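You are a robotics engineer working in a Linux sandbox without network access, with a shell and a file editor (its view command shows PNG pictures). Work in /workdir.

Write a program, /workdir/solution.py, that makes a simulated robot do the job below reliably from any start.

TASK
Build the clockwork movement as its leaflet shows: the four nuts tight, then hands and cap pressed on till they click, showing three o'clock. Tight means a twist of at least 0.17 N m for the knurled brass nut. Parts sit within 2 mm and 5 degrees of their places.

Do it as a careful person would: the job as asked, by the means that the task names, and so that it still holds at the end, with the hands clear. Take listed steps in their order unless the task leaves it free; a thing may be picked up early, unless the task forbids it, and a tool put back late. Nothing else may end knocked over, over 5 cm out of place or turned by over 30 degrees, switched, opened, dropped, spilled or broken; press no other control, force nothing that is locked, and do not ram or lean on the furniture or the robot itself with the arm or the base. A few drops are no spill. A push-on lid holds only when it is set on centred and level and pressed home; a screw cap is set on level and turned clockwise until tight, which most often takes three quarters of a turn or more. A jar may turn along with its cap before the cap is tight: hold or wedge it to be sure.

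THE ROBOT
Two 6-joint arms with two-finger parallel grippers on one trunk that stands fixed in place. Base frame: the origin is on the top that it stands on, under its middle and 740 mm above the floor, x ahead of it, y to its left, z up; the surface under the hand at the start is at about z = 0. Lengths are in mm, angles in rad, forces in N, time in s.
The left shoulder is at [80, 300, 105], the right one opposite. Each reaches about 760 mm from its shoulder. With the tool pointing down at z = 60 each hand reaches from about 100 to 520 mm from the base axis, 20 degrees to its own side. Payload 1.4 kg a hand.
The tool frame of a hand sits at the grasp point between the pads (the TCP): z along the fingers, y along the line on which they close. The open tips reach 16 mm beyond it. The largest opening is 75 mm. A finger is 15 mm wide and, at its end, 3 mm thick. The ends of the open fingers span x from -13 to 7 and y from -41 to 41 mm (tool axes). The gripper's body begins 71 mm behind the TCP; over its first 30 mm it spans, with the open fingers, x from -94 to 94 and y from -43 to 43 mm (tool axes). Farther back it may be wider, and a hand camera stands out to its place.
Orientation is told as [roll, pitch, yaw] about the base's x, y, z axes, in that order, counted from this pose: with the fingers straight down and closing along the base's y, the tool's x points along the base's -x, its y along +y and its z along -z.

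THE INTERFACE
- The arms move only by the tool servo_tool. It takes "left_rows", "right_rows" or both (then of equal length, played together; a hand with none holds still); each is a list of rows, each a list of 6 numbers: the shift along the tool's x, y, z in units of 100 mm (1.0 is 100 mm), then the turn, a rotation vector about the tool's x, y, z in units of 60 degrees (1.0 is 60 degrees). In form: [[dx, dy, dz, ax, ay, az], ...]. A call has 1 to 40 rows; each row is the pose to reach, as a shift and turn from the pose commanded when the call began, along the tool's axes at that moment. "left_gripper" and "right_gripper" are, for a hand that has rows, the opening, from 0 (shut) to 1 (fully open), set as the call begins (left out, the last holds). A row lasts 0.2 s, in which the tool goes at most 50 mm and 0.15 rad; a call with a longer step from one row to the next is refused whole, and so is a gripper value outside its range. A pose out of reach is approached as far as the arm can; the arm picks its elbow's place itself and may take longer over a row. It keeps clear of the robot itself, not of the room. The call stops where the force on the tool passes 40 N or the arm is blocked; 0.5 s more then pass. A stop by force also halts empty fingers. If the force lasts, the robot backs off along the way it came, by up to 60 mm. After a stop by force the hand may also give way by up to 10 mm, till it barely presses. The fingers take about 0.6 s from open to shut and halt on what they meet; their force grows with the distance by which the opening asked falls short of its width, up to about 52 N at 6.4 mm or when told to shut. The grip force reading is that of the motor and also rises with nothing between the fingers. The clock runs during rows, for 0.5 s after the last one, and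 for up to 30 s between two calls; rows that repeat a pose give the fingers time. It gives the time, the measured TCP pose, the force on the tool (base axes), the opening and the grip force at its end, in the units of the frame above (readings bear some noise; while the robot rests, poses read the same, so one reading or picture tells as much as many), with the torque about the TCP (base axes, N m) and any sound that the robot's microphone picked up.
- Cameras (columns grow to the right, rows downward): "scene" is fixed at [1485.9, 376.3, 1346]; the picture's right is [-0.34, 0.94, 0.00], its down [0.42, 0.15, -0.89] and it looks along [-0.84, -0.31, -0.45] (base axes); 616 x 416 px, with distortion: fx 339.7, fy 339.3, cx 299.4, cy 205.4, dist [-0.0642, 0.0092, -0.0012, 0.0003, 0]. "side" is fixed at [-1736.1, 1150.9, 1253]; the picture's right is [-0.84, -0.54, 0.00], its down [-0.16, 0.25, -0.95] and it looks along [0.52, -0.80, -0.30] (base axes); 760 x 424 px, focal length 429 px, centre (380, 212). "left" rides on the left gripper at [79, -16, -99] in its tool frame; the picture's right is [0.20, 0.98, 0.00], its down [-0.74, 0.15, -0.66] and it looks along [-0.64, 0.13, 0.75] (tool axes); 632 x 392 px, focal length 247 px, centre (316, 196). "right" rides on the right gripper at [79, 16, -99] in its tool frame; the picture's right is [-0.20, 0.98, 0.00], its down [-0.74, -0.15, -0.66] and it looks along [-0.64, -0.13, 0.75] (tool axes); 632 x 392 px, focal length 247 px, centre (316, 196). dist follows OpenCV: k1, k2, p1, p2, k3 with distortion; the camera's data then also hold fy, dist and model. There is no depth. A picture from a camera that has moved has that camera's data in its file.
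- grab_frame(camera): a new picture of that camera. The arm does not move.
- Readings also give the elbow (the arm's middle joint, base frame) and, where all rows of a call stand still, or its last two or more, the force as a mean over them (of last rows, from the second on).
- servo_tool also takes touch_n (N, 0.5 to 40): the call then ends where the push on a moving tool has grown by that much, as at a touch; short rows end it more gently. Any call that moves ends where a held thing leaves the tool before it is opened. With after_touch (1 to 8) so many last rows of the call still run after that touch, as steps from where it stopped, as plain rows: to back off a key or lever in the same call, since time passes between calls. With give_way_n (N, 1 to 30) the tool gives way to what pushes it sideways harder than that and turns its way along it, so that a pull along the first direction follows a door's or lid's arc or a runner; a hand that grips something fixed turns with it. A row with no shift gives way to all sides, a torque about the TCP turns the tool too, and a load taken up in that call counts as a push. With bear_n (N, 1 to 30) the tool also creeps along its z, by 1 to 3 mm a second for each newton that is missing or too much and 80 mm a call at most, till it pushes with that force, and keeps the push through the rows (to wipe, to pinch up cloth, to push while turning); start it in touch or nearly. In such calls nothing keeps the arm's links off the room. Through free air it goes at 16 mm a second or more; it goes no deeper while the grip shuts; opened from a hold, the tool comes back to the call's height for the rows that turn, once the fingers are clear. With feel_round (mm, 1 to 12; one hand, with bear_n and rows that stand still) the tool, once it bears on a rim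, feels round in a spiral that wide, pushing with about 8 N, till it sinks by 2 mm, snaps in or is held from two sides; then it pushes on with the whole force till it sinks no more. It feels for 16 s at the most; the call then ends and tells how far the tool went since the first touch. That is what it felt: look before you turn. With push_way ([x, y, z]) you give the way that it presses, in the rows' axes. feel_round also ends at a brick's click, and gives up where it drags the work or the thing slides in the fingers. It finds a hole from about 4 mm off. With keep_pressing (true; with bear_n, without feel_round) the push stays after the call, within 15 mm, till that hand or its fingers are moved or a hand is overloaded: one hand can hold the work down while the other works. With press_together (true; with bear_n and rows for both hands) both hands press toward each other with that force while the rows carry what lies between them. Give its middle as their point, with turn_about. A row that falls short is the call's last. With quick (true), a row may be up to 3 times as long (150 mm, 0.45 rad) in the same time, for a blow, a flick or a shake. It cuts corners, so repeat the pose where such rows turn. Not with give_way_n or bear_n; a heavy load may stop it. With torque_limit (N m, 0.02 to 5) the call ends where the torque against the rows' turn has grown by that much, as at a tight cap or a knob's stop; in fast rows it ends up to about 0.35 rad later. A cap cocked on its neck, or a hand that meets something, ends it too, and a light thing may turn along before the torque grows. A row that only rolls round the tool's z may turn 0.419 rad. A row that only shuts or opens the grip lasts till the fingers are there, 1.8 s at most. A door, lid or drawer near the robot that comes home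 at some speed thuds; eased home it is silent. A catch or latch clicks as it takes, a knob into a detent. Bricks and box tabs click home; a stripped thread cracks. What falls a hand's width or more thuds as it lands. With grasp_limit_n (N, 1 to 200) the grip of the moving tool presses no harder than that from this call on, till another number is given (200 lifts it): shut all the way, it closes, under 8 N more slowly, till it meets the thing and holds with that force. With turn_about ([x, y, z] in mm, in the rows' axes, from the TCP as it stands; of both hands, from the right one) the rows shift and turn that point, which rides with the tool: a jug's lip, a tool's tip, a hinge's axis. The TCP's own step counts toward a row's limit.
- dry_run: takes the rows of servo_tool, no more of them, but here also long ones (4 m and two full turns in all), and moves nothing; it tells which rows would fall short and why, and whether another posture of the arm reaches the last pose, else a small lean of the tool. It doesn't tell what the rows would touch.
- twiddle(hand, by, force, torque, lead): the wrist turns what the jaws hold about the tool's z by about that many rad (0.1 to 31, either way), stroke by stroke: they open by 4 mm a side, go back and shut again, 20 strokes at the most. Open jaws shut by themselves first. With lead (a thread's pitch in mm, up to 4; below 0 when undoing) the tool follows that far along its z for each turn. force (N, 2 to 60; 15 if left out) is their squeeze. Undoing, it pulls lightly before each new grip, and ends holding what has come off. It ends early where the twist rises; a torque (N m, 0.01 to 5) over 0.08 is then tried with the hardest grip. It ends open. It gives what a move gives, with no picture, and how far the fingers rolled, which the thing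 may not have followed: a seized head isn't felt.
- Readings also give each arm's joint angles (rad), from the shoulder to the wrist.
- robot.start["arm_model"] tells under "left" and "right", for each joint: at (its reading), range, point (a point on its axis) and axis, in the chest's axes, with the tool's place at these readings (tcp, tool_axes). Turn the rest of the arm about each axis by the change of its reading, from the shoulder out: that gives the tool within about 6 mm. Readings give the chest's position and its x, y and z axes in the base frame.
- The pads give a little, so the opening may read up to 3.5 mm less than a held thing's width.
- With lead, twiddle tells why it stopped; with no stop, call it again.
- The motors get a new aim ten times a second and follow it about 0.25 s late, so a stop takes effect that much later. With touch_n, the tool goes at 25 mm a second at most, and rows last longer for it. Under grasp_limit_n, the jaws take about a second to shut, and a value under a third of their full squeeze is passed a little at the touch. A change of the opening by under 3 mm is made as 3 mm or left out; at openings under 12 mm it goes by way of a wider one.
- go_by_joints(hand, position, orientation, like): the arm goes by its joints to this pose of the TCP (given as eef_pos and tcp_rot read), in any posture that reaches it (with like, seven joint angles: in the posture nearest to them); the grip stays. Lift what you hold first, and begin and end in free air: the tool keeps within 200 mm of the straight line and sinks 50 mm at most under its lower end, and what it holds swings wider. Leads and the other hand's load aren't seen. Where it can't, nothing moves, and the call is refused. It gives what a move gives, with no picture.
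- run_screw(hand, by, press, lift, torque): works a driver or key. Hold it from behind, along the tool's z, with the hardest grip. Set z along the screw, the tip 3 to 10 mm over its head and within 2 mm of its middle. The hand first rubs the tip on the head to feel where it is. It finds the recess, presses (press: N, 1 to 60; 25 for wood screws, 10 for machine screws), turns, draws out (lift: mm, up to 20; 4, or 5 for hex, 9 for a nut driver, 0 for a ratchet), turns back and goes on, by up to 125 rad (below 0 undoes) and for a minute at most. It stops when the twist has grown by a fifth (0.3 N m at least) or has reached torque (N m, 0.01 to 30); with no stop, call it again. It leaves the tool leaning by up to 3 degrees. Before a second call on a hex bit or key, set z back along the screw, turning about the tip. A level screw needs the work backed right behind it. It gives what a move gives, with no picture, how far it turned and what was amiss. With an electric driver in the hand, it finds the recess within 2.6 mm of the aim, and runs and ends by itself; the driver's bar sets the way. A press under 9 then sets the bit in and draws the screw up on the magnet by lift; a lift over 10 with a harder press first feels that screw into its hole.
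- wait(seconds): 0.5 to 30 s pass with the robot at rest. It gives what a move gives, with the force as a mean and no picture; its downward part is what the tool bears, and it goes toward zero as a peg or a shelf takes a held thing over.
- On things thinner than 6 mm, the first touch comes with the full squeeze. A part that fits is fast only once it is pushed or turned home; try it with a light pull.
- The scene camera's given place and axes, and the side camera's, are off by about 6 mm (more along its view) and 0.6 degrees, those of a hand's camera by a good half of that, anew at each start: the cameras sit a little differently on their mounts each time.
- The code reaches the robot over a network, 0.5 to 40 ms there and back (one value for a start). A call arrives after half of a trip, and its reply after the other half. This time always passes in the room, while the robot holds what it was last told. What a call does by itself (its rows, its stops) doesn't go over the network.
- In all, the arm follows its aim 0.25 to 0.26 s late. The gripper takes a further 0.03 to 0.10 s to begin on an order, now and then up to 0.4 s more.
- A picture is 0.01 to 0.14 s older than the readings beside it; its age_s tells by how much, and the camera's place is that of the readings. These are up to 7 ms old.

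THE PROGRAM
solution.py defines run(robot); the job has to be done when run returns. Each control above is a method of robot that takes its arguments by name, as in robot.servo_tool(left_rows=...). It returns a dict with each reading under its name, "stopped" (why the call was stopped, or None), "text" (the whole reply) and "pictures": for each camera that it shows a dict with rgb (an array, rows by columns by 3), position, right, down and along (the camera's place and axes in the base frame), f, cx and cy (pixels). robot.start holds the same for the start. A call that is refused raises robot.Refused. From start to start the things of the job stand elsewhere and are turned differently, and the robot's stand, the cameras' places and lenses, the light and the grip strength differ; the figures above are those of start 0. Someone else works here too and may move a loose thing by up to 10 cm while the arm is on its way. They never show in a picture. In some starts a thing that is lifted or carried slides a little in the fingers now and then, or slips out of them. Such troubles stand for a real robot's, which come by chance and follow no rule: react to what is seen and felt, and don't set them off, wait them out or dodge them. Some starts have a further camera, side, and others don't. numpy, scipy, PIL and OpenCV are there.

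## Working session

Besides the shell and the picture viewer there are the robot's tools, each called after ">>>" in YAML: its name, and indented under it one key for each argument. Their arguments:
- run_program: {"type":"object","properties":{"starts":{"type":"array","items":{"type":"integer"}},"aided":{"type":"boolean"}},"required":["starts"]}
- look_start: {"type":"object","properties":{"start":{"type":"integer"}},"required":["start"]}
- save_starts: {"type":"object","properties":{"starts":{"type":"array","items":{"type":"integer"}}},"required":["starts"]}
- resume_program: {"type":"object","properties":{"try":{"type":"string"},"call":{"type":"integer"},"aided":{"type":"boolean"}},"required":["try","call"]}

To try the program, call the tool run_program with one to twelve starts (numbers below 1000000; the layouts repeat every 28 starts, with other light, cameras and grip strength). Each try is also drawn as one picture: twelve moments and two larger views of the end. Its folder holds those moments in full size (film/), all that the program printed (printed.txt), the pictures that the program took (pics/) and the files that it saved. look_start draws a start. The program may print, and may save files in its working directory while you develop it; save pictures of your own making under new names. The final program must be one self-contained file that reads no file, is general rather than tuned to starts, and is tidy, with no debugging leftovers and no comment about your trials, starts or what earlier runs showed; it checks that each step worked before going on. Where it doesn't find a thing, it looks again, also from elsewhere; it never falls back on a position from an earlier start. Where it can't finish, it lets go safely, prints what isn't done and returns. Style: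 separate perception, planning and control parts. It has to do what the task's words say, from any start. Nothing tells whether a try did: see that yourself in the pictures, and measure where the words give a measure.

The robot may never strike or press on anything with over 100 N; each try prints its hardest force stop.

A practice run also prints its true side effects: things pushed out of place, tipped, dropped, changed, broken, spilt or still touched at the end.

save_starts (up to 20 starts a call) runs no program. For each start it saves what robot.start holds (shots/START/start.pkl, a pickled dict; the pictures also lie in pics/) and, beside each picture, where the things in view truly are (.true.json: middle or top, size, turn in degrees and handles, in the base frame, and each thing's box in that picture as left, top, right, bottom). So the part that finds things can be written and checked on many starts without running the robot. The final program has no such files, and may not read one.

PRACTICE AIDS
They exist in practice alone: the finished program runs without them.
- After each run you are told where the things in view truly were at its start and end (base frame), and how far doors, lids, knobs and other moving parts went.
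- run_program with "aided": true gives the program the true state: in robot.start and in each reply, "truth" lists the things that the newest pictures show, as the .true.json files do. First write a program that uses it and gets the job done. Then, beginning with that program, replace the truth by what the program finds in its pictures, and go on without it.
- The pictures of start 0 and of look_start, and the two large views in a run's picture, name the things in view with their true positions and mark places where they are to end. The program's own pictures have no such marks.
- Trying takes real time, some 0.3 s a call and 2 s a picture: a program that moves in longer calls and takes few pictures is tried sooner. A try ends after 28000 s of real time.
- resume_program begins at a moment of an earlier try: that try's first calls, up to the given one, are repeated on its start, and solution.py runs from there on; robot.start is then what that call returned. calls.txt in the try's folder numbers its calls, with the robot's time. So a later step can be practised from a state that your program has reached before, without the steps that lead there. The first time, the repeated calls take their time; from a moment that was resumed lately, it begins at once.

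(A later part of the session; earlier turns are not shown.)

View /tmp/a.jpg

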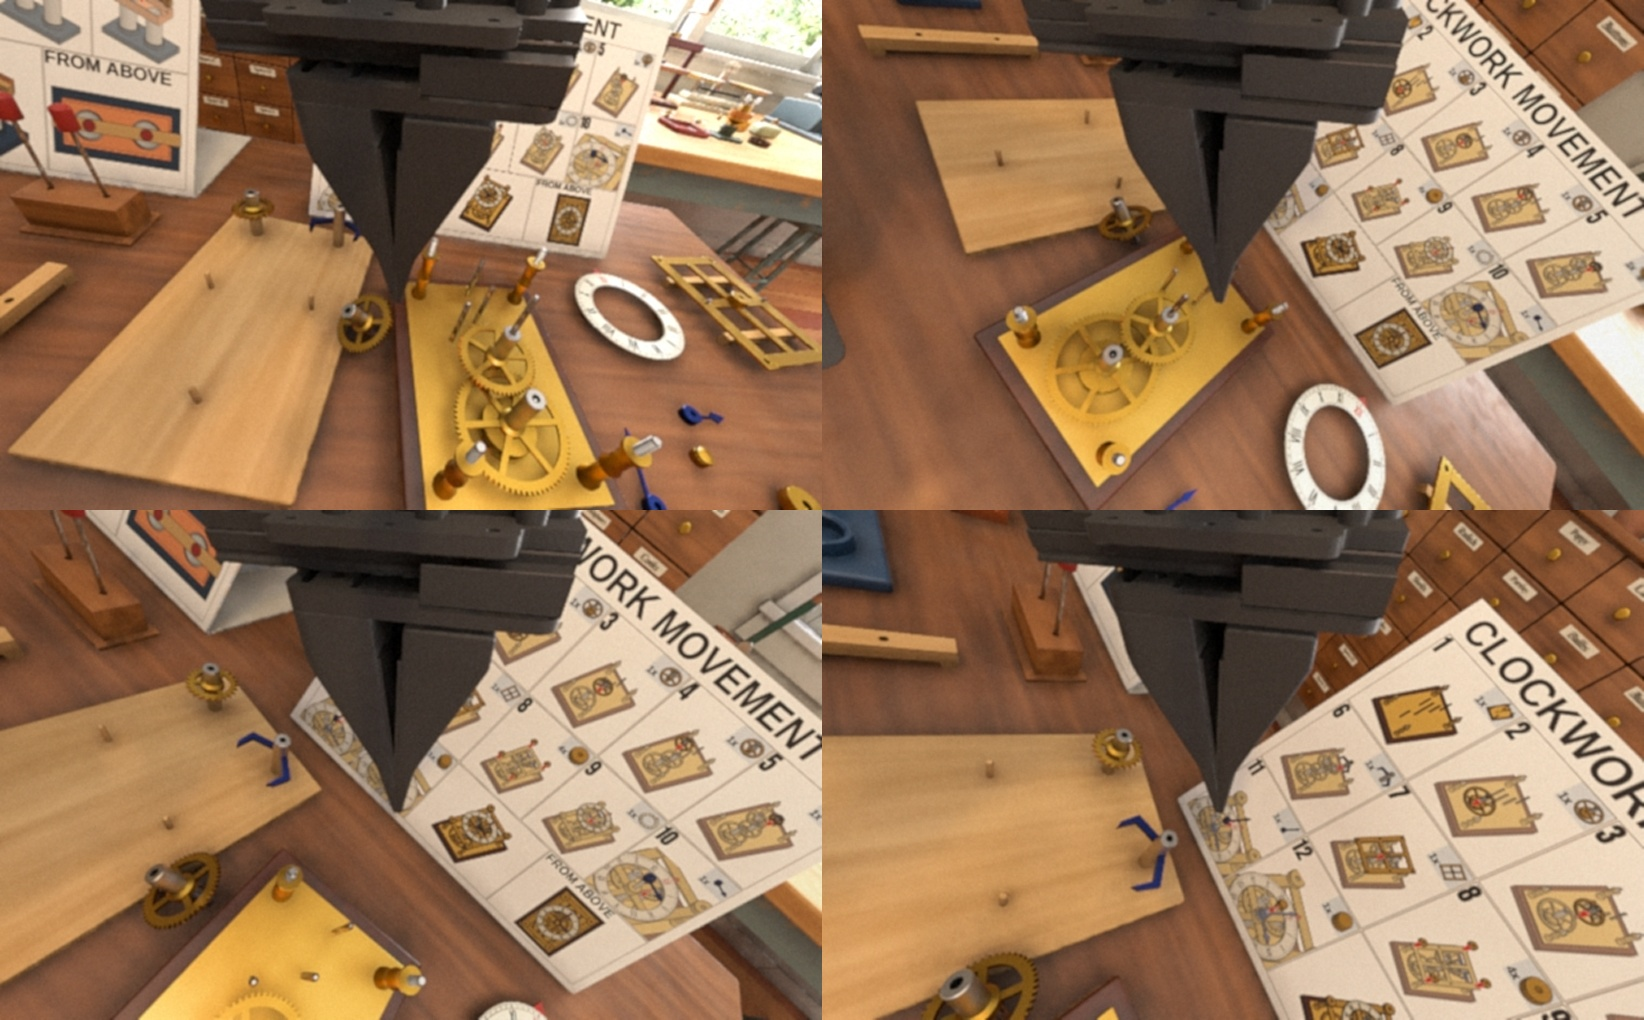

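>>> run_program:
  starts: [215,216,218,220,222,227,228,229,230,231,232,233]
  aided: true

```text
start 215: the program ran to its end; ended at 1374 s after 599 calls; force stops 0; side effects: none; picture: runs/031_start215/film.png
truly, at the start (base frame, mm): clock back plate middle [326.0, 59.0, 59.0], turned -94.0 degrees; great wheel middle [261.0, 266.0, 37.0], turned -91.0 degrees; minute wheel middle [359.0, 312.0, 37.0], turned -91.0 degrees; small wheel middle [358.0, 218.0, 37.0], turned -91.0 degrees; escape wheel middle [445.0, 309.0, 37.0], turned -91.0 degrees; blue steel anchor middle [443.0, 219.0, 37.0], turned -91.0 degrees; clock front plate middle [405.0, -310.0, 21.0], turned -65.0 degrees; clock dial middle [444.0, -129.0, 6.0], turned -78.0 degrees; plate rest middle [405.0, -310.0, 7.0], turned -65.0 degrees; peg board middle [346.0, 265.0, 15.0], turned -91.0 degrees; wick pin middle [461.0, 437.0, 66.0], turned -90.0 degrees; wooden wick bridge middle [310.0, 440.0, 9.0], turned -4.0 degrees; wick pin block middle [460.0, 460.0, 20.0], turned 0.0 degrees; wick pin middle [462.0, 485.0, 66.0], turned -90.0 degrees; candle mould foot middle [315.0, 585.0, 13.0], turned -90.0 degrees; clockwork leaflet middle [624.0, 45.0, 133.0], turned -90.0 degrees
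truly, at the end (base frame, mm): clock back plate middle [326.0, 59.0, 59.0], turned -94.0 degrees; great wheel middle [278.0, 63.0, 50.0], turned -154.0 degrees; minute wheel middle [326.0, 59.0, 50.0], turned -167.0 degrees; small wheel middle [356.0, 84.0, 50.0], turned 177.0 degrees; escape wheel middle [375.0, 56.0, 50.0], turned -94.0 degrees; blue steel anchor middle [397.0, 54.0, 50.0], turned -93.0 degrees; clock front plate middle [327.0, 60.0, 85.0], turned -94.0 degrees; clock dial middle [331.0, 59.0, 88.0], turned -94.0 degrees; knurled brass nut middle [409.0, 106.0, 88.0], turned -167.0 degrees; knurled brass nut middle [403.0, 2.0, 88.0], turned 21.0 degrees; knurled brass nut middle [243.0, 13.0, 88.0], turned 13.0 degrees; short hour hand middle [325.0, 43.0, 97.0], turned -95.0 degrees; long minute hand middle [352.0, 57.0, 106.0], turned -95.0 degrees; domed brass cap middle [326.0, 59.0, 117.0], turned -49.0 degrees; wooden wick bridge middle [310.0, 440.0, 9.0], turned -4.0 degrees; wick pin middle [461.0, 437.0, 66.0], turned -90.0 degrees
cap: it is not where it was
The movement is built.

start 216: the program ran to its end; ended at 1334 s after 582 calls; force stops 0; side effects: none; picture: runs/031_start216/film.png
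truly, at the start (base frame, mm): clock back plate middle [341.0, 105.0, 59.0], turned -85.0 degrees; great wheel middle [185.0, 318.0, 37.0], turned -81.0 degrees; minute wheel middle [273.0, 379.0, 37.0], turned -81.0 degrees; small wheel middle [288.0, 286.0, 37.0], turned -81.0 degrees; escape wheel middle [359.0, 390.0, 37.0], turned -81.0 degrees; blue steel anchor middle [372.0, 301.0, 37.0], turned -81.0 degrees; clock front plate middle [397.0, -259.0, 21.0], turned -102.0 degrees; clock dial middle [384.0, -82.0, 6.0], turned -74.0 degrees; plate rest middle [397.0, -259.0, 7.0], turned -102.0 degrees; peg board middle [269.0, 331.0, 15.0], turned -81.0 degrees; wick pin middle [411.0, 487.0, 66.0], turned -90.0 degrees; wick pin block middle [410.0, 510.0, 20.0], turned 0.0 degrees; wick pin middle [412.0, 535.0, 66.0], turned -90.0 degrees; wooden wick bridge middle [260.0, 490.0, 9.0], turned -4.0 degrees; clockwork leaflet middle [574.0, 95.0, 133.0], turned -90.0 degrees; candle mould foot middle [265.0, 635.0, 13.0], turned -90.0 degrees
truly, at the end (base frame, mm): clock back plate middle [341.0, 105.0, 59.0], turned -85.0 degrees; great wheel middle [293.0, 101.0, 50.0], turned 156.0 degrees; minute wheel middle [342.0, 105.0, 50.0], turned -158.0 degrees; small wheel middle [367.0, 135.0, 50.0], turned 7.0 degrees; escape wheel middle [389.0, 110.0, 50.0], turned -85.0 degrees; blue steel anchor middle [413.0, 111.0, 50.0], turned -82.0 degrees; clock front plate middle [342.0, 105.0, 85.0], turned -84.0 degrees; clock dial middle [346.0, 106.0, 88.0], turned -84.0 degrees; knurled brass nut middle [416.0, 165.0, 88.0], turned -111.0 degrees; knurled brass nut middle [257.0, 149.0, 89.0], turned 127.0 degrees; knurled brass nut middle [267.0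, 46.0, 89.0], turned -133.0 degrees; short hour hand middle [343.0, 89.0, 97.0], turned -84.0 degrees; long minute hand middle [367.0, 107.0, 106.0], turned -86.0 degrees; domed brass cap middle [341.0, 105.0, 117.0], turned -83.0 degrees; peg board middle [269.0, 331.0, 15.0], turned -81.0 degrees; wooden wick bridge middle [260.0, 490.0, 9.0], turned -4.0 degrees
nut: it is not where it was
The movement is built.

start 218: the program ran to its end; ended at 1291 s after 561 calls; force stops 0; side effects: none; picture: runs/031_start218/film.png
truly, at the start (base frame, mm): clock back plate middle [302.0, 105.0, 59.0], turned -81.0 degrees; great wheel middle [236.0, 336.0, 37.0], turned -86.0 degrees; minute wheel middle [329.0, 389.0, 37.0], turned -86.0 degrees; small wheel middle [335.0, 295.0, 37.0], turned -86.0 degrees; escape wheel middle [415.0, 393.0, 37.0], turned -86.0 degrees; blue steel anchor middle [420.0, 303.0, 37.0], turned -86.0 degrees; clock front plate middle [383.0, -257.0, 21.0], turned -89.0 degrees; clock dial middle [389.0, -97.0, 6.0], turned -83.0 degrees; plate rest middle [383.0, -257.0, 7.0], turned -89.0 degrees; peg board middle [320.0, 341.0, 15.0], turned -86.0 degrees; wick pin middle [411.0, 487.0, 66.0], turned -90.0 degrees; wick pin block middle [410.0, 510.0, 20.0], turned 0.0 degrees; wick pin middle [412.0, 535.0, 66.0], turned -90.0 degrees; wooden wick bridge middle [260.0, 490.0, 9.0], turned -4.0 degrees; clockwork leaflet middle [574.0, 95.0, 133.0], turned -90.0 degrees; candle mould foot middle [265.0, 635.0, 13.0], turned -90.0 degrees
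truly, at the end (base frame, mm): clock back plate middle [302.0, 105.0, 59.0], turned -80.0 degrees; great wheel middle [254.0, 97.0, 50.0], turned -141.0 degrees; minute wheel middle [302.0, 106.0, 50.0], turned -152.0 degrees; small wheel middle [325.0, 137.0, 50.0], turned -80.0 degrees; escape wheel middle [349.0, 114.0, 50.0], turned -80.0 degrees; clock front plate middle [302.0, 105.0, 85.0], turned -80.0 degrees; clock dial middle [307.0, 106.0, 87.0], turned -80.0 degrees; knurled brass nut middle [372.0, 170.0, 88.0], turned -31.0 degrees; knurled brass nut middle [232.0, 41.0, 88.0], turned -53.0 degrees; short hour hand middle [305.0, 89.0, 97.0], turned -79.0 degrees; long minute hand middle [327.0, 109.0, 106.0], turned -82.0 degrees; domed brass cap middle [302.0, 105.0, 117.0], turned -109.0 degrees; peg board middle [320.0, 341.0, 15.0], turned -86.0 degrees; wooden wick bridge middle [260.0, 490.0, 9.0], turned -4.0 degrees; plate rest middle [382.0, -257.0, 7.0], turned -89.0 degrees; wick pin block middle [410.0, 510.0, 20.0], turned 0.0 degrees
The movement is built.

start 220: the program ran to its end; ended at 1361 s after 596 calls; force stops 0; side effects: none; picture: runs/031_start220/film.png
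truly, at the start (base frame, mm): clock back plate middle [382.0, 61.0, 59.0], turned -88.0 degrees; great wheel middle [222.0, 250.0, 37.0], turned -91.0 degrees; minute wheel middle [320.0, 296.0, 37.0], turned -91.0 degrees; small wheel middle [318.0, 202.0, 37.0], turned -91.0 degrees; escape wheel middle [406.0, 292.0, 37.0], turned -91.0 degrees; blue steel anchor middle [404.0, 202.0, 37.0], turned -91.0 degrees; clock front plate middle [462.0, -302.0, 21.0], turned -106.0 degrees; clock dial middle [425.0, -128.0, 6.0], turned -89.0 degrees; plate rest middle [462.0, -302.0, 7.0], turned -106.0 degrees; peg board middle [307.0, 249.0, 15.0], turned -91.0 degrees; wick pin middle [461.0, 437.0, 66.0], turned -90.0 degrees; wooden wick bridge middle [310.0, 440.0, 9.0], turned -4.0 degrees; wick pin block middle [460.0, 460.0, 20.0], turned 0.0 degrees; wick pin middle [462.0, 485.0, 66.0], turned -90.0 degrees; candle mould foot middle [315.0, 585.0, 13.0], turned -90.0 degrees; clockwork leaflet middle [624.0, 45.0, 133.0], turned -90.0 degrees
truly, at the end (base frame, mm): clock back plate middle [382.0, 62.0, 59.0], turned -89.0 degrees; great wheel middle [333.0, 61.0, 50.0], turned -148.0 degrees; minute wheel middle [382.0, 62.0, 50.0], turned -161.0 degrees; small wheel middle [409.0, 90.0, 50.0], turned -88.0 degrees; escape wheel middle [429.0, 63.0, 50.0], turned -89.0 degrees; blue steel anchor middle [452.0, 64.0, 50.0], turned -88.0 degrees; clock front plate middle [382.0, 62.0, 85.0], turned -88.0 degrees; clock dial middle [386.0, 62.0, 88.0], turned -88.0 degrees; knurled brass nut middle [460.0, 116.0, 88.0], turned -90.0 degrees; knurled brass nut middle [463.0, 12.0, 88.0], turned -52.0 degrees; knurled brass nut middle [303.0, 8.0,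 89.0], turned 137.0 degrees; short hour hand middle [382.0, 45.0, 97.0], turned -89.0 degrees; long minute hand middle [407.0, 63.0, 106.0], turned -87.0 degrees; domed brass cap middle [382.0, 62.0, 117.0], turned -36.0 degrees; wooden wick bridge middle [310.0, 440.0, 9.0], turned -4.0 degrees; peg board middle [307.0, 249.0, 15.0], turned -91.0 degrees
The movement is built.

start 222: the program ran to its end; ended at 1455 s after 646 calls; force stops 0; side effects: none; picture: runs/031_start222/film.png
truly, at the start (base frame, mm): clock back plate middle [288.0, 113.0, 59.0], turned -90.0 degrees; great wheel middle [239.0, 310.0, 37.0], turned -87.0 degrees; minute wheel middle [333.0, 362.0, 37.0], turned -87.0 degrees; small wheel middle [338.0, 268.0, 37.0], turned -87.0 degrees; escape wheel middle [419.0, 364.0, 37.0], turned -87.0 degrees; blue steel anchor middle [423.0, 275.0, 37.0], turned -87.0 degrees; clock front plate middle [416.0, -258.0, 21.0], turned -68.0 degrees; clock dial middle [391.0, -86.0, 6.0], turned -86.0 degrees; plate rest middle [416.0, -258.0, 7.0], turned -68.0 degrees; peg board middle [324.0, 314.0, 15.0], turned -87.0 degrees; wick pin middle [411.0, 487.0, 66.0], turned -90.0 degrees; wick pin block middle [410.0, 510.0, 20.0], turned 0.0 degrees; wick pin middle [412.0, 535.0, 66.0], turned -90.0 degrees; wooden wick bridge middle [260.0, 490.0, 9.0], turned -4.0 degrees; clockwork leaflet middle [574.0, 95.0, 133.0], turned -90.0 degrees; candle mould foot middle [265.0, 635.0, 13.0], turned -90.0 degrees
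truly, at the end (base frame, mm): clock back plate middle [287.0, 113.0, 59.0], turned -90.0 degrees; great wheel middle [239.0, 113.0, 50.0], turned -150.0 degrees; minute wheel middle [287.0, 113.0, 50.0], turned -162.0 degrees; small wheel middle [316.0, 140.0, 50.0], turned -180.0 degrees; escape wheel middle [336.0, 113.0, 50.0], turned -72.0 degrees; blue steel anchor middle [359.0, 113.0, 50.0], turned -90.0 degrees; clock front plate middle [287.0, 113.0, 85.0], turned -90.0 degrees; clock dial middle [292.0, 113.0, 88.0], turned -89.0 degrees; knurled brass nut middle [367.0, 165.0, 88.0], turned 4.0 degrees; knurled brass nut middle [367.0, 61.0, 88.0], turned 5.0 degrees; knurled brass nut middle [207.0, 61.0, 88.0], turned -162.0 degrees; short hour hand middle [288.0, 97.0, 97.0], turned -89.0 degrees; long minute hand middle [313.0, 113.0, 106.0], turned -91.0 degrees; domed brass cap middle [287.0, 113.0, 117.0], turned -15.0 degrees; wooden wick bridge middle [260.0, 490.0, 9.0], turned -4.0 degrees; wick pin middle [411.0, 487.0, 66.0], turned -90.0 degrees
nut: it does not go on its pin
nut: it does not go on its pin
cap: it is not where it was
The movement is built.

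start 227: the program ran to its end; ended at 1024 s after 666 calls; force stops 0; side effects: none; picture: runs/031_start227/film.png
truly, at the start (base frame, mm): clock back plate middle [318.0, 111.0, 59.0], turned -86.0 degrees; great wheel middle [180.0, 311.0, 37.0], turned -92.0 degrees; minute wheel middle [279.0, 354.0, 37.0], turned -92.0 degrees; small wheel middle [275.0, 260.0, 37.0], turned -92.0 degrees; escape wheel middle [365.0, 348.0, 37.0], turned -92.0 degrees; blue steel anchor middle [361.0, 258.0, 37.0], turned -92.0 degrees; clock front plate middle [383.0, -248.0, 21.0], turned -84.0 degrees; clock dial middle [380.0, -82.0, 6.0], turned -83.0 degrees; plate rest middle [383.0, -248.0, 7.0], turned -84.0 degrees; peg board middle [265.0, 307.0, 15.0], turned -92.0 degrees; wick pin middle [411.0, 487.0, 66.0], turned -90.0 degrees; wick pin block middle [410.0, 510.0, 20.0], turned 0.0 degrees; wick pin middle [412.0, 535.0, 66.0], turned -90.0 degrees; wooden wick bridge middle [260.0, 490.0, 9.0], turned -4.0 degrees; clockwork leaflet middle [574.0, 95.0, 133.0], turned -90.0 degrees; candle mould foot middle [265.0, 635.0, 13.0], turned -90.0 degrees
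truly, at the end (base frame, mm): clock back plate middle [318.0, 111.0, 59.0], turned -87.0 degrees; great wheel middle [269.0, 108.0, 50.0], turned 154.0 degrees; minute wheel middle [318.0, 111.0, 50.0], turned -159.0 degrees; small wheel middle [344.0, 140.0, 50.0], turned -176.0 degrees; escape wheel middle [366.0, 114.0, 50.0], turned -86.0 degrees; blue steel anchor middle [389.0, 115.0, 50.0], turned -86.0 degrees; clock front plate middle [317.0, 111.0, 85.0], turned -86.0 degrees; clock dial middle [380.0, -82.0, 6.0], turned -83.0 degrees; knurled brass nut middle [394.0, 168.0, 88.0], turned -30.0 degrees; knurled brass nut middle [401.0, 64.0, 89.0], turned -19.0 degrees; knurled brass nut middle [235.0, 158.0, 89.0], turned -132.0 degrees; short hour hand middle [261.0, -88.0, 5.0], turned -62.0 degrees; long minute hand middle [149.0, -7.0, 4.0], turned -96.0 degrees; domed brass cap middle [114.0, 75.0, 6.0], turned -63.0 degrees; peg board middle [267.0, 309.0, 15.0], turned -92.0 degrees; wooden wick bridge middle [260.0, 490.0, 9.0], turned -4.0 degrees
nut: the arm cannot get down to it
nut: the arm cannot get there
nut: the arm cannot get there
nut: the arm cannot get there
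nut: the arm cannot get there
nut: right hand out of reach, approached as far as the arm can
nut: the arm cannot get there
nut: the arm cannot get there
nut: the arm cannot get there
nut: the arm cannot get there
nut: the arm cannot get there
nut: the arm cannot get there
nut: the arm cannot get there
nut: the arm cannot get there
nut: the arm cannot get there
nut, while getting clear: right hand out of reach, approached as far as the arm can
nut: the arm cannot get there
nut: the arm cannot get there
nut, while getting clear: right hand out of reach, approached as far as the arm can
nut: the arm cannot get there
nut, while getting clear: right hand out of reach, approached as far as the arm can
nut: the arm cannot get there
nut, while getting clear: right hand out of reach, approached as far as the arm can
nut: the arm cannot get there
nut, while getting clear: right hand out of reach, approached as far as the arm can
nut: the arm cannot get there
nut, while getting clear: right hand out of reach, approached as far as the arm can
nut: the arm cannot get there
nut: the arm cannot get there
nut, while getting clear: right hand out of reach, approached as far as the arm can
nut: the arm cannot get there
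nut, while getting clear: right hand out of reach, approached as far as the arm can
nut: the arm cannot get there
nut, while getting clear: stopped in row 9 (right hand): the arm was blocked; the commanded pose is now the measured one
nut: the arm cannot get there
nut: the arm cannot get there
nut: the arm cannot get there
nut, while getting clear: right hand out of reach, approached as far as the arm can
nut: the arm cannot get there
nut, while getting clear: right hand out of reach, approached as far as the arm can
nut: the arm cannot get there
Giving up: the nut is still not fitted.
Not done: nut not fitted, dial not fitted, hour hand not fitted, minute hand not fitted, cap not fitted.

start 228: the program ran to its end; ended at 349 s after 212 calls; force stops 0; side effects: none; picture: runs/031_start228/film.png
truly, at the start (base frame, mm): clock back plate middle [307.0, 107.0, 59.0], turned -89.0 degrees; great wheel middle [210.0, 303.0, 37.0], turned -76.0 degrees; minute wheel middle [293.0, 372.0, 37.0], turned -76.0 degrees; small wheel middle [316.0, 281.0, 37.0], turned -76.0 degrees; escape wheel middle [377.0, 391.0, 37.0], turned -76.0 degrees; blue steel anchor middle [398.0, 304.0, 37.0], turned -76.0 degrees; clock front plate middle [338.0, -268.0, 21.0], turned -94.0 degrees; clock dial middle [394.0, -79.0, 6.0], turned -78.0 degrees; plate rest middle [338.0, -268.0, 7.0], turned -94.0 degrees; peg board middle [293.0, 324.0, 15.0], turned -76.0 degrees; wick pin middle [411.0, 487.0, 66.0], turned -90.0 degrees; wick pin block middle [410.0, 510.0, 20.0], turned 0.0 degrees; wick pin middle [412.0, 535.0, 66.0], turned -90.0 degrees; wooden wick bridge middle [260.0, 490.0, 9.0], turned -4.0 degrees; clockwork leaflet middle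 [574.0, 95.0, 133.0], turned -90.0 degrees; candle mould foot middle [265.0, 635.0, 13.0], turned -90.0 degrees
truly, at the end (base frame, mm): clock back plate middle [307.0, 107.0, 59.0], turned -89.0 degrees; great wheel middle [259.0, 106.0, 50.0], turned 152.0 degrees; minute wheel middle [308.0, 107.0, 50.0], turned -162.0 degrees; small wheel middle [335.0, 134.0, 50.0], turned -89.0 degrees; escape wheel middle [358.0, 229.0, 16.0], turned -32.0 degrees; blue steel anchor middle [398.0, 304.0, 37.0], turned -76.0 degrees; clock front plate middle [338.0, -268.0, 21.0], turned -94.0 degrees; clock dial middle [394.0, -79.0, 6.0], turned -78.0 degrees; peg board middle [292.0, 324.0, 15.0], turned -76.0 degrees; wick pin middle [411.0, 487.0, 66.0], turned -90.0 degrees; wooden wick bridge middle [260.0, 490.0, 9.0], turned -4.0 degrees; wick pin middle [412.0, 535.0, 66.0], turned -90.0 degrees; plate rest middle [338.0, -268.0, 7.0], turned -94.0 degrees; wick pin block middle [410.0, 510.0, 20.0], turned 0.0 degrees; candle mould foot middle [265.0, 635.0, 13.0], turned -90.0 degrees
escape wheel: stopped in row 9 (left hand): the held thing left the tool; the commanded pose is now the measured one
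Giving up: the escape wheel is nowhere to be seen.
Not done: escape wheel not fitted, anchor not fitted, front plate not fitted, nut not fitted, nut not fitted, nut not fitted, nut not fitted, dial not fitted, hour hand not fitted, minute hand not fitted, cap not fitted.

start 229: the program ran to its end; ended at 1291 s after 559 calls; force stops 0; side effects: none; picture: runs/031_start229/film.png
truly, at the start (base frame, mm): clock back plate middle [286.0, 105.0, 59.0], turned -89.0 degrees; great wheel middle [215.0, 319.0, 37.0], turned -81.0 degrees; minute wheel middle [304.0, 380.0, 37.0], turned -81.0 degrees; small wheel middle [318.0, 287.0, 37.0], turned -81.0 degrees; escape wheel middle [389.0, 391.0, 37.0], turned -81.0 degrees; blue steel anchor middle [402.0, 302.0, 37.0], turned -81.0 degrees; clock front plate middle [332.0, -252.0, 21.0], turned -87.0 degrees; clock dial middle [385.0, -72.0, 6.0], turned -81.0 degrees; plate rest middle [332.0, -252.0, 7.0], turned -87.0 degrees; peg board middle [299.0, 332.0, 15.0], turned -81.0 degrees; wick pin middle [411.0, 487.0, 66.0], turned -90.0 degrees; wick pin block middle [410.0, 510.0, 20.0], turned 0.0 degrees; wick pin middle [412.0, 535.0, 66.0], turned -90.0 degrees; wooden wick bridge middle [260.0, 490.0, 9.0], turned -4.0 degrees; clockwork leaflet middle [574.0, 95.0, 133.0], turned -90.0 degrees; candle mould foot middle [265.0, 635.0, 13.0], turned -90.0 degrees
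truly, at the end (base frame, mm): clock back plate middle [287.0, 105.0, 59.0], turned -89.0 degrees; great wheel middle [238.0, 104.0, 50.0], turned -89.0 degrees; minute wheel middle [287.0, 104.0, 50.0], turned -162.0 degrees; small wheel middle [314.0, 132.0, 50.0], turned -179.0 degrees; escape wheel middle [335.0, 105.0, 50.0], turned -90.0 degrees; blue steel anchor middle [358.0, 105.0, 50.0], turned -90.0 degrees; clock front plate middle [287.0, 105.0, 85.0], turned -89.0 degrees; clock dial middle [291.0, 105.0, 88.0], turned -89.0 degrees; knurled brass nut middle [366.0, 158.0, 89.0], turned 7.0 degrees; knurled brass nut middle [367.0, 54.0, 88.0], turned -29.0 degrees; knurled brass nut middle [206.0, 156.0, 89.0], turned -105.0 degrees; knurled brass nut middle [207.0, 52.0, 88.0], turned 154.0 degrees; short hour hand middle [286.0, 88.0, 97.0], turned -90.0 degrees; long minute hand middle [312.0, 105.0, 106.0], turned -89.0 degrees; domed brass cap middle [287.0, 105.0, 117.0], turned 70.0 degrees; peg board middle [299.0, 332.0, 15.0], turned -81.0 degrees
nut: something is in the fingers' way
nut: the arm cannot get there
The movement is built.

start 230: the program ran to its end; ended at 1515 s after 674 calls; force stops 0; side effects: none; picture: runs/031_start230/film.png
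truly, at the start (base frame, mm): clock back plate middle [309.0, 106.0, 59.0], turned -84.0 degrees; great wheel middle [213.0, 342.0, 37.0], turned -86.0 degrees; minute wheel middle [306.0, 395.0, 37.0], turned -86.0 degrees; small wheel middle [312.0, 301.0, 37.0], turned -86.0 degrees; escape wheel middle [392.0, 399.0, 37.0], turned -86.0 degrees; blue steel anchor middle [397.0, 309.0, 37.0], turned -86.0 degrees; clock front plate middle [430.0, -269.0, 21.0], turned -84.0 degrees; clock dial middle [386.0, -75.0, 6.0], turned -80.0 degrees; plate rest middle [430.0, -269.0, 7.0], turned -84.0 degrees; peg board middle [297.0, 348.0, 15.0], turned -86.0 degrees; wick pin middle [411.0, 487.0, 66.0], turned -90.0 degrees; wick pin block middle [410.0, 510.0, 20.0], turned 0.0 degrees; wick pin middle [412.0, 535.0, 66.0], turned -90.0 degrees; wooden wick bridge middle [260.0, 490.0, 9.0], turned -4.0 degrees; clockwork leaflet middle [574.0, 95.0, 133.0], turned -90.0 degrees; candle mould foot middle [265.0, 635.0, 13.0], turned -90.0 degrees
truly, at the end (base frame, mm): clock back plate middle [309.0, 106.0, 59.0], turned -84.0 degrees; great wheel middle [261.0, 101.0, 50.0], turned 155.0 degrees; minute wheel middle [310.0, 106.0, 50.0], turned -157.0 degrees; small wheel middle [335.0, 136.0, 50.0], turned -84.0 degrees; escape wheel middle [357.0, 111.0, 50.0], turned -84.0 degrees; blue steel anchor middle [381.0, 113.0, 50.0], turned -84.0 degrees; clock front plate middle [310.0, 106.0, 85.0], turned -84.0 degrees; clock dial middle [314.0, 107.0, 88.0], turned -85.0 degrees; knurled brass nut middle [235.0, 47.0, 88.0], turned -37.0 degrees; knurled brass nut middle [384.0, 166.0, 88.0], turned 177.0 degrees; knurled brass nut middle [394.0,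 62.0, 88.0], turned 20.0 degrees; short hour hand middle [311.0, 90.0, 97.0], turned -83.0 degrees; long minute hand middle [335.0, 108.0, 106.0], turned -85.0 degrees; domed brass cap middle [309.0, 106.0, 117.0], turned -38.0 degrees; peg board middle [297.0, 348.0, 15.0], turned -86.0 degrees; wick pin middle [411.0, 487.0, 66.0], turned -90.0 degrees
nut: it does not go on its pin
nut: it does not go on its pin
cap: it is not where it was
The movement is built.

start 231: the program ran to its end; ended at 1338 s after 598 calls; force stops 0; side effects: none; picture: runs/031_start231/film.png
truly, at the start (base frame, mm): clock back plate middle [309.0, 116.0, 59.0], turned -90.0 degrees; great wheel middle [225.0, 351.0, 37.0], turned -105.0 degrees; minute wheel middle [331.0, 372.0, 37.0], turned -105.0 degrees; small wheel middle [307.0, 281.0, 37.0], turned -105.0 degrees; escape wheel middle [413.0, 348.0, 37.0], turned -105.0 degrees; blue steel anchor middle [390.0, 261.0, 37.0], turned -105.0 degrees; clock front plate middle [428.0, -252.0, 21.0], turned -96.0 degrees; clock dial middle [387.0, -57.0, 6.0], turned -86.0 degrees; plate rest middle [428.0, -252.0, 7.0], turned -96.0 degrees; peg board middle [307.0, 329.0, 15.0], turned -105.0 degrees; wick pin middle [411.0, 487.0, 66.0], turned -90.0 degrees; wick pin block middle [410.0, 510.0, 20.0], turned 0.0 degrees; wick pin middle [412.0, 535.0, 66.0], turned -90.0 degrees; wooden wick bridge middle [260.0, 490.0, 9.0], turned -4.0 degrees; clockwork leaflet middle [574.0, 95.0, 133.0], turned -90.0 degrees; candle mould foot middle [265.0, 635.0, 13.0], turned -90.0 degrees
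truly, at the end (base frame, mm): clock back plate middle [309.0, 116.0, 59.0], turned -90.0 degrees; great wheel middle [260.0, 116.0, 50.0], turned 150.0 degrees; minute wheel middle [309.0, 116.0, 50.0], turned -162.0 degrees; small wheel middle [337.0, 143.0, 50.0], turned -91.0 degrees; escape wheel middle [357.0, 116.0, 50.0], turned -90.0 degrees; blue steel anchor middle [380.0, 116.0, 50.0], turned -89.0 degrees; clock front plate middle [309.0, 116.0, 85.0], turned -90.0 degrees; clock dial middle [314.0, 116.0, 87.0], turned -90.0 degrees; knurled brass nut middle [389.0, 168.0, 88.0], turned 82.0 degrees; knurled brass nut middle [389.0, 64.0, 88.0], turned -45.0 degrees; knurled brass nut middle [229.0, 64.0, 88.0], turned 82.0 degrees; short hour hand middle [309.0, 99.0, 97.0], turned -89.0 degrees; long minute hand middle [335.0, 115.0, 106.0], turned -92.0 degrees; domed brass cap middle [309.0, 116.0, 117.0], turned -32.0 degrees; peg board middle [307.0, 329.0, 15.0], turned -105.0 degrees; wick pin middle [411.0, 487.0, 66.0], turned -90.0 degrees
nut: the arm cannot get down to it
nut: the arm cannot get there
The movement is built.

start 232: the program ran to its end; ended at 1250 s after 528 calls; force stops 0; side effects: none; picture: runs/031_start232/film.png
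truly, at the start (base frame, mm): clock back plate middle [331.0, 100.0, 59.0], turned -90.0 degrees; great wheel middle [238.0, 297.0, 37.0], turned -87.0 degrees; minute wheel middle [332.0, 350.0, 37.0], turned -87.0 degrees; small wheel middle [337.0, 256.0, 37.0], turned -87.0 degrees; escape wheel middle [418.0, 352.0, 37.0], turned -87.0 degrees; blue steel anchor middle [422.0, 262.0, 37.0], turned -87.0 degrees; clock front plate middle [336.0, -269.0, 21.0], turned -77.0 degrees; clock dial middle [396.0, -93.0, 6.0], turned -82.0 degrees; knurled brass nut middle [109.0, -14.0, 7.0], turned -77.0 degrees; knurled brass nut middle [183.0, -99.0, 7.0], turned -111.0 degrees; knurled brass nut middle [130.0, -138.0, 7.0], turned -72.0 degrees; knurled brass nut middle [179.0, -178.0, 7.0], turned -66.0 degrees; short hour hand middle [225.0, -105.0, 5.0], turned -84.0 degrees; long minute hand middle [238.0, -30.0, 4.0], turned -87.0 degrees; domed brass cap middle [196.0, 49.0, 6.0], turned -92.0 degrees; peg board middle [322.0, 302.0, 15.0], turned -87.0 degrees
truly, at the end (base frame, mm): clock back plate middle [330.0, 101.0, 59.0], turned -90.0 degrees; great wheel middle [282.0, 101.0, 50.0], turned -90.0 degrees; minute wheel middle [331.0, 101.0, 50.0], turned -173.0 degrees; small wheel middle [358.0, 128.0, 50.0], turned -90.0 degrees; escape wheel middle [379.0, 101.0, 50.0], turned -90.0 degrees; blue steel anchor middle [402.0, 101.0, 50.0], turned -90.0 degrees; clock front plate middle [330.0, 101.0, 85.0], turned -90.0 degrees; clock dial middle [335.0, 101.0, 88.0], turned -90.0 degrees; knurled brass nut middle [251.0, 49.0, 88.0], turned -177.0 degrees; knurled brass nut middle [410.0, 153.0, 89.0], turned -29.0 degrees; knurled brass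 nut middle [411.0, 49.0, 88.0], turned 4.0 degrees; knurled brass nut middle [250.0, 153.0, 89.0], turned -29.0 degrees; short hour hand middle [330.0, 84.0, 97.0], turned -91.0 degrees; long minute hand middle [356.0, 101.0, 106.0], turned -91.0 degrees; domed brass cap middle [330.0, 101.0, 117.0], turned 135.0 degrees; wick pin middle [411.0, 487.0, 66.0], turned -90.0 degrees
The movement is built.

start 233: the program ran to its end; ended at 1455 s after 740 calls; force stops 0; side effects: none; picture: runs/031_start233/film.png
truly, at the start (base frame, mm): clock back plate middle [331.0, 113.0, 59.0], turned -90.0 degrees; great wheel middle [217.0, 339.0, 37.0], turned -92.0 degrees; minute wheel middle [315.0, 383.0, 37.0], turned -92.0 degrees; small wheel middle [312.0, 289.0, 37.0], turned -92.0 degrees; escape wheel middle [401.0, 378.0, 37.0], turned -92.0 degrees; blue steel anchor middle [397.0, 288.0, 37.0], turned -92.0 degrees; clock front plate middle [395.0, -247.0, 21.0], turned -81.0 degrees; clock dial middle [381.0, -74.0, 6.0], turned -94.0 degrees; knurled brass nut middle [149.0, -106.0, 7.0], turned -60.0 degrees; knurled brass nut middle [166.0, -167.0, 7.0], turned -87.0 degrees; knurled brass nut middle [119.0, -215.0, 7.0], turned -63.0 degrees; knurled brass nut middle [265.0, -258.0, 7.0], turned -53.0 degrees; short hour hand middle [226.0, -136.0, 5.0], turned -65.0 degrees; long minute hand middle [155.0, 83.0, 4.0], turned -70.0 degrees; domed brass cap middle [177.0, -54.0, 6.0], turned -74.0 degrees; plate rest middle [395.0, -247.0, 7.0], turned -81.0 degrees
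truly, at the end (base frame, mm): clock back plate middle [331.0, 113.0, 59.0], turned -90.0 degrees; great wheel middle [282.0, 113.0, 50.0], turned -90.0 degrees; minute wheel middle [331.0, 112.0, 50.0], turned -162.0 degrees; small wheel middle [359.0, 139.0, 50.0], turned -111.0 degrees; escape wheel middle [379.0, 112.0, 50.0], turned -89.0 degrees; blue steel anchor middle [402.0, 112.0, 50.0], turned -90.0 degrees; clock front plate middle [331.0, 113.0, 85.0], turned -90.0 degrees; clock dial middle [336.0, 113.0, 88.0], turned -90.0 degrees; knurled brass nut middle [411.0, 164.0, 89.0], turned 18.0 degrees; knurled brass nut middle [411.0, 60.0, 88.0], turned -56.0 degrees; knurled brass nut middle [251.0, 61.0, 88.0], turned -110.0 degrees; knurled brass nut middle [251.0, 165.0, 88.0], turned 77.0 degrees; short hour hand middle [331.0, 96.0, 97.0], turned -91.0 degrees; long minute hand middle [356.0, 112.0, 106.0], turned -91.0 degrees; domed brass cap middle [331.0, 113.0, 117.0], turned -30.0 degrees; peg board middle [302.0, 337.0, 15.0], turned -92.0 degrees
front plate: the back plate is not where it was
nut: it is not where it was
nut: the arm cannot get there
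nut: the arm cannot get there
nut: the arm cannot get there
nut: the arm cannot get there
nut: the arm cannot get there
nut: the arm cannot get there
nut: the arm cannot get there
nut: the arm cannot get there
nut: the arm cannot get there
nut: the arm cannot get there
nut: the arm cannot get there
nut: the arm cannot get there
nut: the arm cannot get there
dial: something is in the fingers' way
The movement is built.
```

```bash
cd /workdir/runs; for n in 227 233 229 231; do echo == $n; grep -n "^nut \|MISHAP\| dry" 031_start$n*/log.txt | sed 's/  */ /g; s/no clear posture reaches the last pose from here/NCP/; s/another posture of the arm reaches the last pose/ALT/; s/the arm would meet the robot.s body/BODY/; s/it does with the tool turned by/turn/; s/about the base axes//' | awk '/dry/{d++; if(d>1) next} !/dry/{d=0} {print}' | cut -c1-170 | head -$([ $n = 227 ] && echo 42 || echo 22); done
```

```text
== 227
151:nut left room 9.0 tilt 0.08 score 15.8 hd 270 [116. -54. 0.]
191:nut left room 7.0 tilt 0.24 score 13.0 hd 270 [ 127. -131. 0.]
233:nut left room 8.7 tilt 0.24 score 14.0 hd 300 [ 205. -178. 0.]
273:nut right room -2.9 tilt -0.64 score -1.5 hd 15 [ 132. -312. 0.]
276: dry 's body; short by 23.0 mm and 0.035 rad; NCP; turn [-0.122, 0.209, 0.105] rad )
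277:MISHAP 372 nut the arm cannot get down to it
279:nut right room -4.6 tilt -0.64 score -7.0 hd 0 [ 132. -312. 0.]
280: dry t's body; short by 9.0 mm and 0.192 rad; NCP; turn [-0.175, 0.157, 0.105] rad )
288:MISHAP 382 nut the arm cannot get there
290:nut right room -2.7 tilt -0.64 score -15.8 hd 15 [ 132. -312. 0.]
291: dry t's body; short by 4.0 mm and 0.017 rad; NCP; turn [-0.122, 0.209, 0.105] rad )
299:MISHAP 392 nut the arm cannot get there
301:nut right room -4.6 tilt -0.64 score -21.6 hd 0 [ 132. -312. 0.]
302: dry t's body; short by 4.0 mm and 0.035 rad; NCP; turn [-0.175, 0.157, 0.105] rad )
310:MISHAP 402 nut the arm cannot get there
312:nut right room -2.7 tilt -0.64 score -30.4 hd 15 [ 132. -312. 0.]
313: dry t's body; short by 10.0 mm and 0.07 rad; NCP; turn [-0.122, 0.209, 0.105] rad )
321:MISHAP 412 nut the arm cannot get there
323:nut right room -29.9 tilt -0.40 score -31.6 hd 60 [ 132. -312. 0.]
324:MISHAP 416 nut right hand out of reach, approached as far as the arm can
326:nut right room -4.6 tilt -0.64 score -37.3 hd 0 [ 132. -312. 0.]
327: dry 4, 15, 16, 17, 18, 19, 20, 21, 22, 23 (row 6: joint 2 at its end (1 is at the shoulder); short by 17.0 mm and 0.122 rad; NCP)
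335:MISHAP 426 nut the arm cannot get there
337:nut right room -29.8 tilt -0.64 score -39.7 hd 60 [ 132. -312. 0.]
338: dry 4, 15, 16, 17, 22, 23, 24, 25, 26, 27 (row 4: joint 2 at its end (1 is at the shoulder); short by 10.0 mm and 0.105 rad; ALT)
346:MISHAP 436 nut the arm cannot get there
348:nut right ASIDE room -12.5 tilt -0.64 score -31.5 hd 30 [ 132. -312. 0.]
349: dry oulder); short by 13.0 mm and 0.122 rad; NCP; turn [0.035, -0.471, 0.227] rad )
357:MISHAP 446 nut the arm cannot get there
359:nut right ASIDE room -17.9 tilt -0.64 score -36.6 hd 345 [ 132. -312. 0.]
360: dry 9, 20, 21, 22, 23, 24, 25, 26, 27, 28 (row 4: joint 2 at its end (1 is at the shoulder); short by 17.0 mm and 0.122 rad; NCP)
368:MISHAP 456 nut the arm cannot get there
370:nut right room -29.9 tilt -0.40 score -49.9 hd 60 [ 132. -312. 0.]
371: dry 17, 18, 19, 20, 21, 22, 23, 24, 25 (row 5: joint 2, 4 at its end (1 is at the shoulder); short by 5.0 mm and 0.035 rad; ALT)
379:MISHAP 466 nut the arm cannot get there
381:nut right ASIDE room -12.5 tilt -0.64 score -43.6 hd 30 [ 132. -312. 0.]
382: dry houlder); short by 4.0 mm and 0.017 rad; NCP; turn [0.035, -0.471, 0.227] rad )
390:MISHAP 476 nut the arm cannot get there
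392:nut right room -4.6 tilt -0.64 score -56.4 hd 0 [ 132. -312. 0.]
393: dry 6, 27, 28, 29, 30, 31, 32, 33, 34, 35 (row 2: joint 2 at its end (1 is at the shoulder); short by 16.0 mm and 0.087 rad; NCP)
401:MISHAP 486 nut the arm cannot get there
403:nut right room -41.7 tilt -0.64 score -58.0 hd 330 [ 132. -312. 0.]
== 233
144:MISHAP 181 front plate the back plate is not where it was
162:nut left room 8.6 tilt 0.16 score 15.1 hd 270 [ 153. -108. 0.]
202:nut left room 7.1 tilt 0.24 score 13.2 hd 285 [ 169. -169. 0.]
244:nut right room 8.4 tilt 0.48 score 11.3 hd 30 [ 267. -263. 0.]
284:nut right room 8.5 tilt -0.48 score 10.9 hd 0 [ 122. -217. 0.]
289:MISHAP 402 nut it is not where it was
291:nut right room -13.8 tilt -0.64 score -12.4 hd 0 [ 129. -302. 0.]
292: dry 's body; short by 13.0 mm and 0.035 rad; NCP; turn [-0.157, 0.175, 0.122] rad )
300:MISHAP 412 nut the arm cannot get there
302:nut right room -17.7 tilt -0.64 score -20.9 hd 15 [ 129. -302. 0.]
303: dry houlder); short by 8.0 mm and 0.035 rad; NCP; turn [-0.209, 0.052, 0.157] rad )
311:MISHAP 422 nut the arm cannot get there
313:nut right room -22.4 tilt -0.64 score -23.1 hd 60 [ 129. -302. 0.]
314: dry , 3, 4, 5, 6, 7, 8, 9, 10, 11, 14, 15 (row 1: joint 4 at its end (1 is at the shoulder); short by 19.0 mm and 0.017 rad; NCP)
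320:MISHAP 430 nut the arm cannot get there
322:nut right room -13.8 tilt -0.64 score -28.0 hd 0 [ 129. -302. 0.]
323: dry t's body; short by 8.0 mm and 0.052 rad; NCP; turn [-0.157, 0.175, 0.122] rad )
331:MISHAP 440 nut the arm cannot get there
333:nut right room -22.4 tilt -0.64 score -34.1 hd 60 [ 129. -302. 0.]
334: dry right hand would fall short: row 8, 9 (row 8: BODY; short by 15.0 mm and 0.105 rad; NCP)
342:MISHAP 450 nut the arm cannot get there
344:nut right room -17.7 tilt -0.64 score -37.5 hd 15 [ 129. -302. 0.]
== 229
155:nut left room 8.6 tilt 0.08 score 15.3 hd 270 [131. -7. -0.]
195:nut left room 7.2 tilt 0.16 score 13.7 hd 285 [ 197. -125. 0.]
236:nut left room 7.8 tilt 0.40 score 12.4 hd 285 [ 167. -218. 0.]
241:MISHAP 316 nut something is in the fingers' way
243:nut right room 8.4 tilt 0.48 score 10.7 hd 255 [ 167. -218. 0.]
283:nut right room 8.6 tilt 0.16 score 14.1 hd 270 [ 174. -315. 0.]
284: dry ot's body; short by 16.0 mm and 0.0 rad; NCP; turn [-0.192, 0.175, 0.035] rad )
292:MISHAP 388 nut the arm cannot get there
294:nut right room 8.3 tilt -0.08 score 12.8 hd 45 [ 174. -315. 0.]
== 231
169:nut left room 9.0 tilt 0.00 score 15.9 hd 225 [ 91. -69. -0.]
209:nut left room 8.9 tilt -0.08 score 13.7 hd 30 [ 190. -167. 0.]
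249:nut left room 8.3 tilt 0.40 score 13.0 hd 285 [ 211. -216. 0.]
289:nut right room 5.0 tilt -0.64 score 6.4 hd 0 [ 138. -293. 1.]
292: dry bot's body; short by 9.0 mm and 0.0 rad; NCP; turn [-0.209, 0.017, 0.157] rad )
293:MISHAP 418 nut the arm cannot get down to it
295:nut right room 4.5 tilt -0.64 score -1.4 hd 345 [ 138. -293. 1.]
296: dry 's body; short by 18.0 mm and 0.14 rad; NCP; turn [-0.209, -0.035, 0.157] rad )
304:MISHAP 428 nut the arm cannot get there
306:nut right room 1.7 tilt -0.64 score -2.7 hd 15 [ 138. -293. 1.]
```

```bash
cd /workdir/runs; grep -h "^nut " 031_start233*/log.txt | tail -3; grep -h "^nut " 031_start231*/log.txt | tail -1; grep -h "dry" 031*/log.txt | grep -o "(row [0-9]*: [^;(]*" | sed 's/(row [0-9]*: //' | sort | uniq -c; cd ../dev; cat t21.py | head -50; cat x5.py; ls ../shots/3/pics
```

```text
nut right  room -38.1 tilt -0.64 score -62.1 hd 330 [ 129. -302.    0.]
nut right ASIDE room -32.2 tilt -0.64 score -56.1 hd 30 [ 129. -302.    0.]
nut left  room 8.8 tilt 0.00 score 16.3 hd 300 [231. -60.   5.]
nut right  room 1.7 tilt -0.64 score -2.7 hd 15 [ 138. -293.    1.]
     68 joint 2 at its end 
      5 joint 2, 4 at its end 
     39 joint 4 at its end 
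      3 joint 5 at its end 
     22 the arm can't take that pose from this posture
     29 the arm is stretched
     14 the arm would meet the robot's body
exec(open('/workdir/solution.py').read())
def log(*a): print(*a)
img = cv2.imread('/workdir/runs/028_start211/raw021_right.png')[..., ::-1]
job = load_state('/workdir/runs/028_start211/pre021.pkl', None); hand = job.hands[1]
shot = Shot(hand, dict(rgb=img, f=247, cx=316, cy=196)); sc = job.scene; cap = sc.of_kind(CAP)[0]
old = sc.sight_part
def sp(shot, part, search, reach, kind=None):
    f = old(shot, part, search, reach, kind); print((kind or part.kind).name, part.frame[:3, 3].round(), f.frame[:3,3].round(), round(f.support, 2), f.count); return f
sc.sight_part = sp
print([(p.kind.name,p.frame[:2,3].round().tolist()) for p in sc.known])
sc.search(shot, cap)
def run(robot):
    import re
    job = Job(Spy(robot)); rng = np.random.default_rng(int(abs(robot.start['left_eef_pos'][0]) * 10)); out = []
    try:
        for hand in job.hands: hand.follow([RAISED]); hand.follow([PARK], opening=38)
        while len(out) < 260:
            hand = job.hands[int(rng.random() < 0.5)]; other = job.hands[hand is job.hands[0]]
            centre = [hand.linkage.base, other.linkage.base, np.zeros(2)][rng.integers(3)]
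            a = rng.uniform(-1.7, 1.7); way = np.r_[polar(1, a), 0]
            z = rng.choice([3, 3, 25, rng.uniform(30, 130)])
            heading, tilt = rng.uniform(-np.pi, np.pi), rng.uniform(-0.25, 0.6)
            tools = np.array([tool_pose(np.r_[centre, z] + way * r, heading, tilt) for r in np.linspace(260, 60, 26)])
            q, m = hand.solve(tools)
            run_ = longest_run(m > 0.03)
            if run_.start > 3 or run_.stop < 14: continue
            q = q[run_]; tools = tools[run_]
            mid = np.array([q[0][0], 0.0, 1.5, 1.2, 1.57, q[0][5]]); up = raised(hand, q[0], 80)
            pre = np.r_[np.linspace(hand.posture, [PARK[0], *mid[1:]], 4)[1:], np.linspace([PARK[0], *mid[1:]], mid, 5)[1:], np.linspace(mid, up, 4)[1:], np.linspace(up, q[0], 3)[1:-1]]
            try: r = job.robot.dry_run(**hand.rows_for([hand.aim_for(p) for p in [*pre, *q]]))
            except robot.Refused as e: log('refused', e); continue
            out.append((hand.side, len(pre), q, np.array([hand.aim_for(p) for p in q]), r['text'], other.tool.joints.copy()))
        pickle.dump((out, {k: v for k, v in robot.start.items() if k not in ('pictures', 'truth')}), open('probe.pkl', 'wb'))
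        hand = job.hands[0]
        hand.follow([RAISED]); hand.follow([RAISED + [0, 0, 0, 0, 0, -1.9]])
        r = hand.play([hand.aim_for(RAISED + [0, 0, 0, 0, 0, 1.9])]); log('long turn', r, hand.tool.joints, hand.reply['text'][:200])
    except Exception: log(traceback.format_exc())
000_left.json
000_left.png
000_left.true.json
000_right.json
000_right.png
000_right.true.json
000_scene.json
000_scene.png
000_scene.true.json
000_side.json
000_side.png
000_side.true.json
```

```bash
cd /workdir/runs/031_start227*; ls o3[67]* ; python3 -c "
import cv2,glob,numpy as np
a=cv2.imread(sorted(glob.glob('o371.jpg')+glob.glob('o370.jpg'))[-1]); b=cv2.imread('film/'+sorted(__import__('os').listdir('film'))[-1]); print(b.shape)
b=cv2.resize(b,(int(b.shape[1]*500/b.shape[0]),500)); a=cv2.resize(a,(int(a.shape[1]*500/a.shape[0]),500))
cv2.imwrite('/tmp/a.jpg',np.hstack([a,b]))"
```

```text
o366.jpg
o371.jpg
(400, 640, 3)
```

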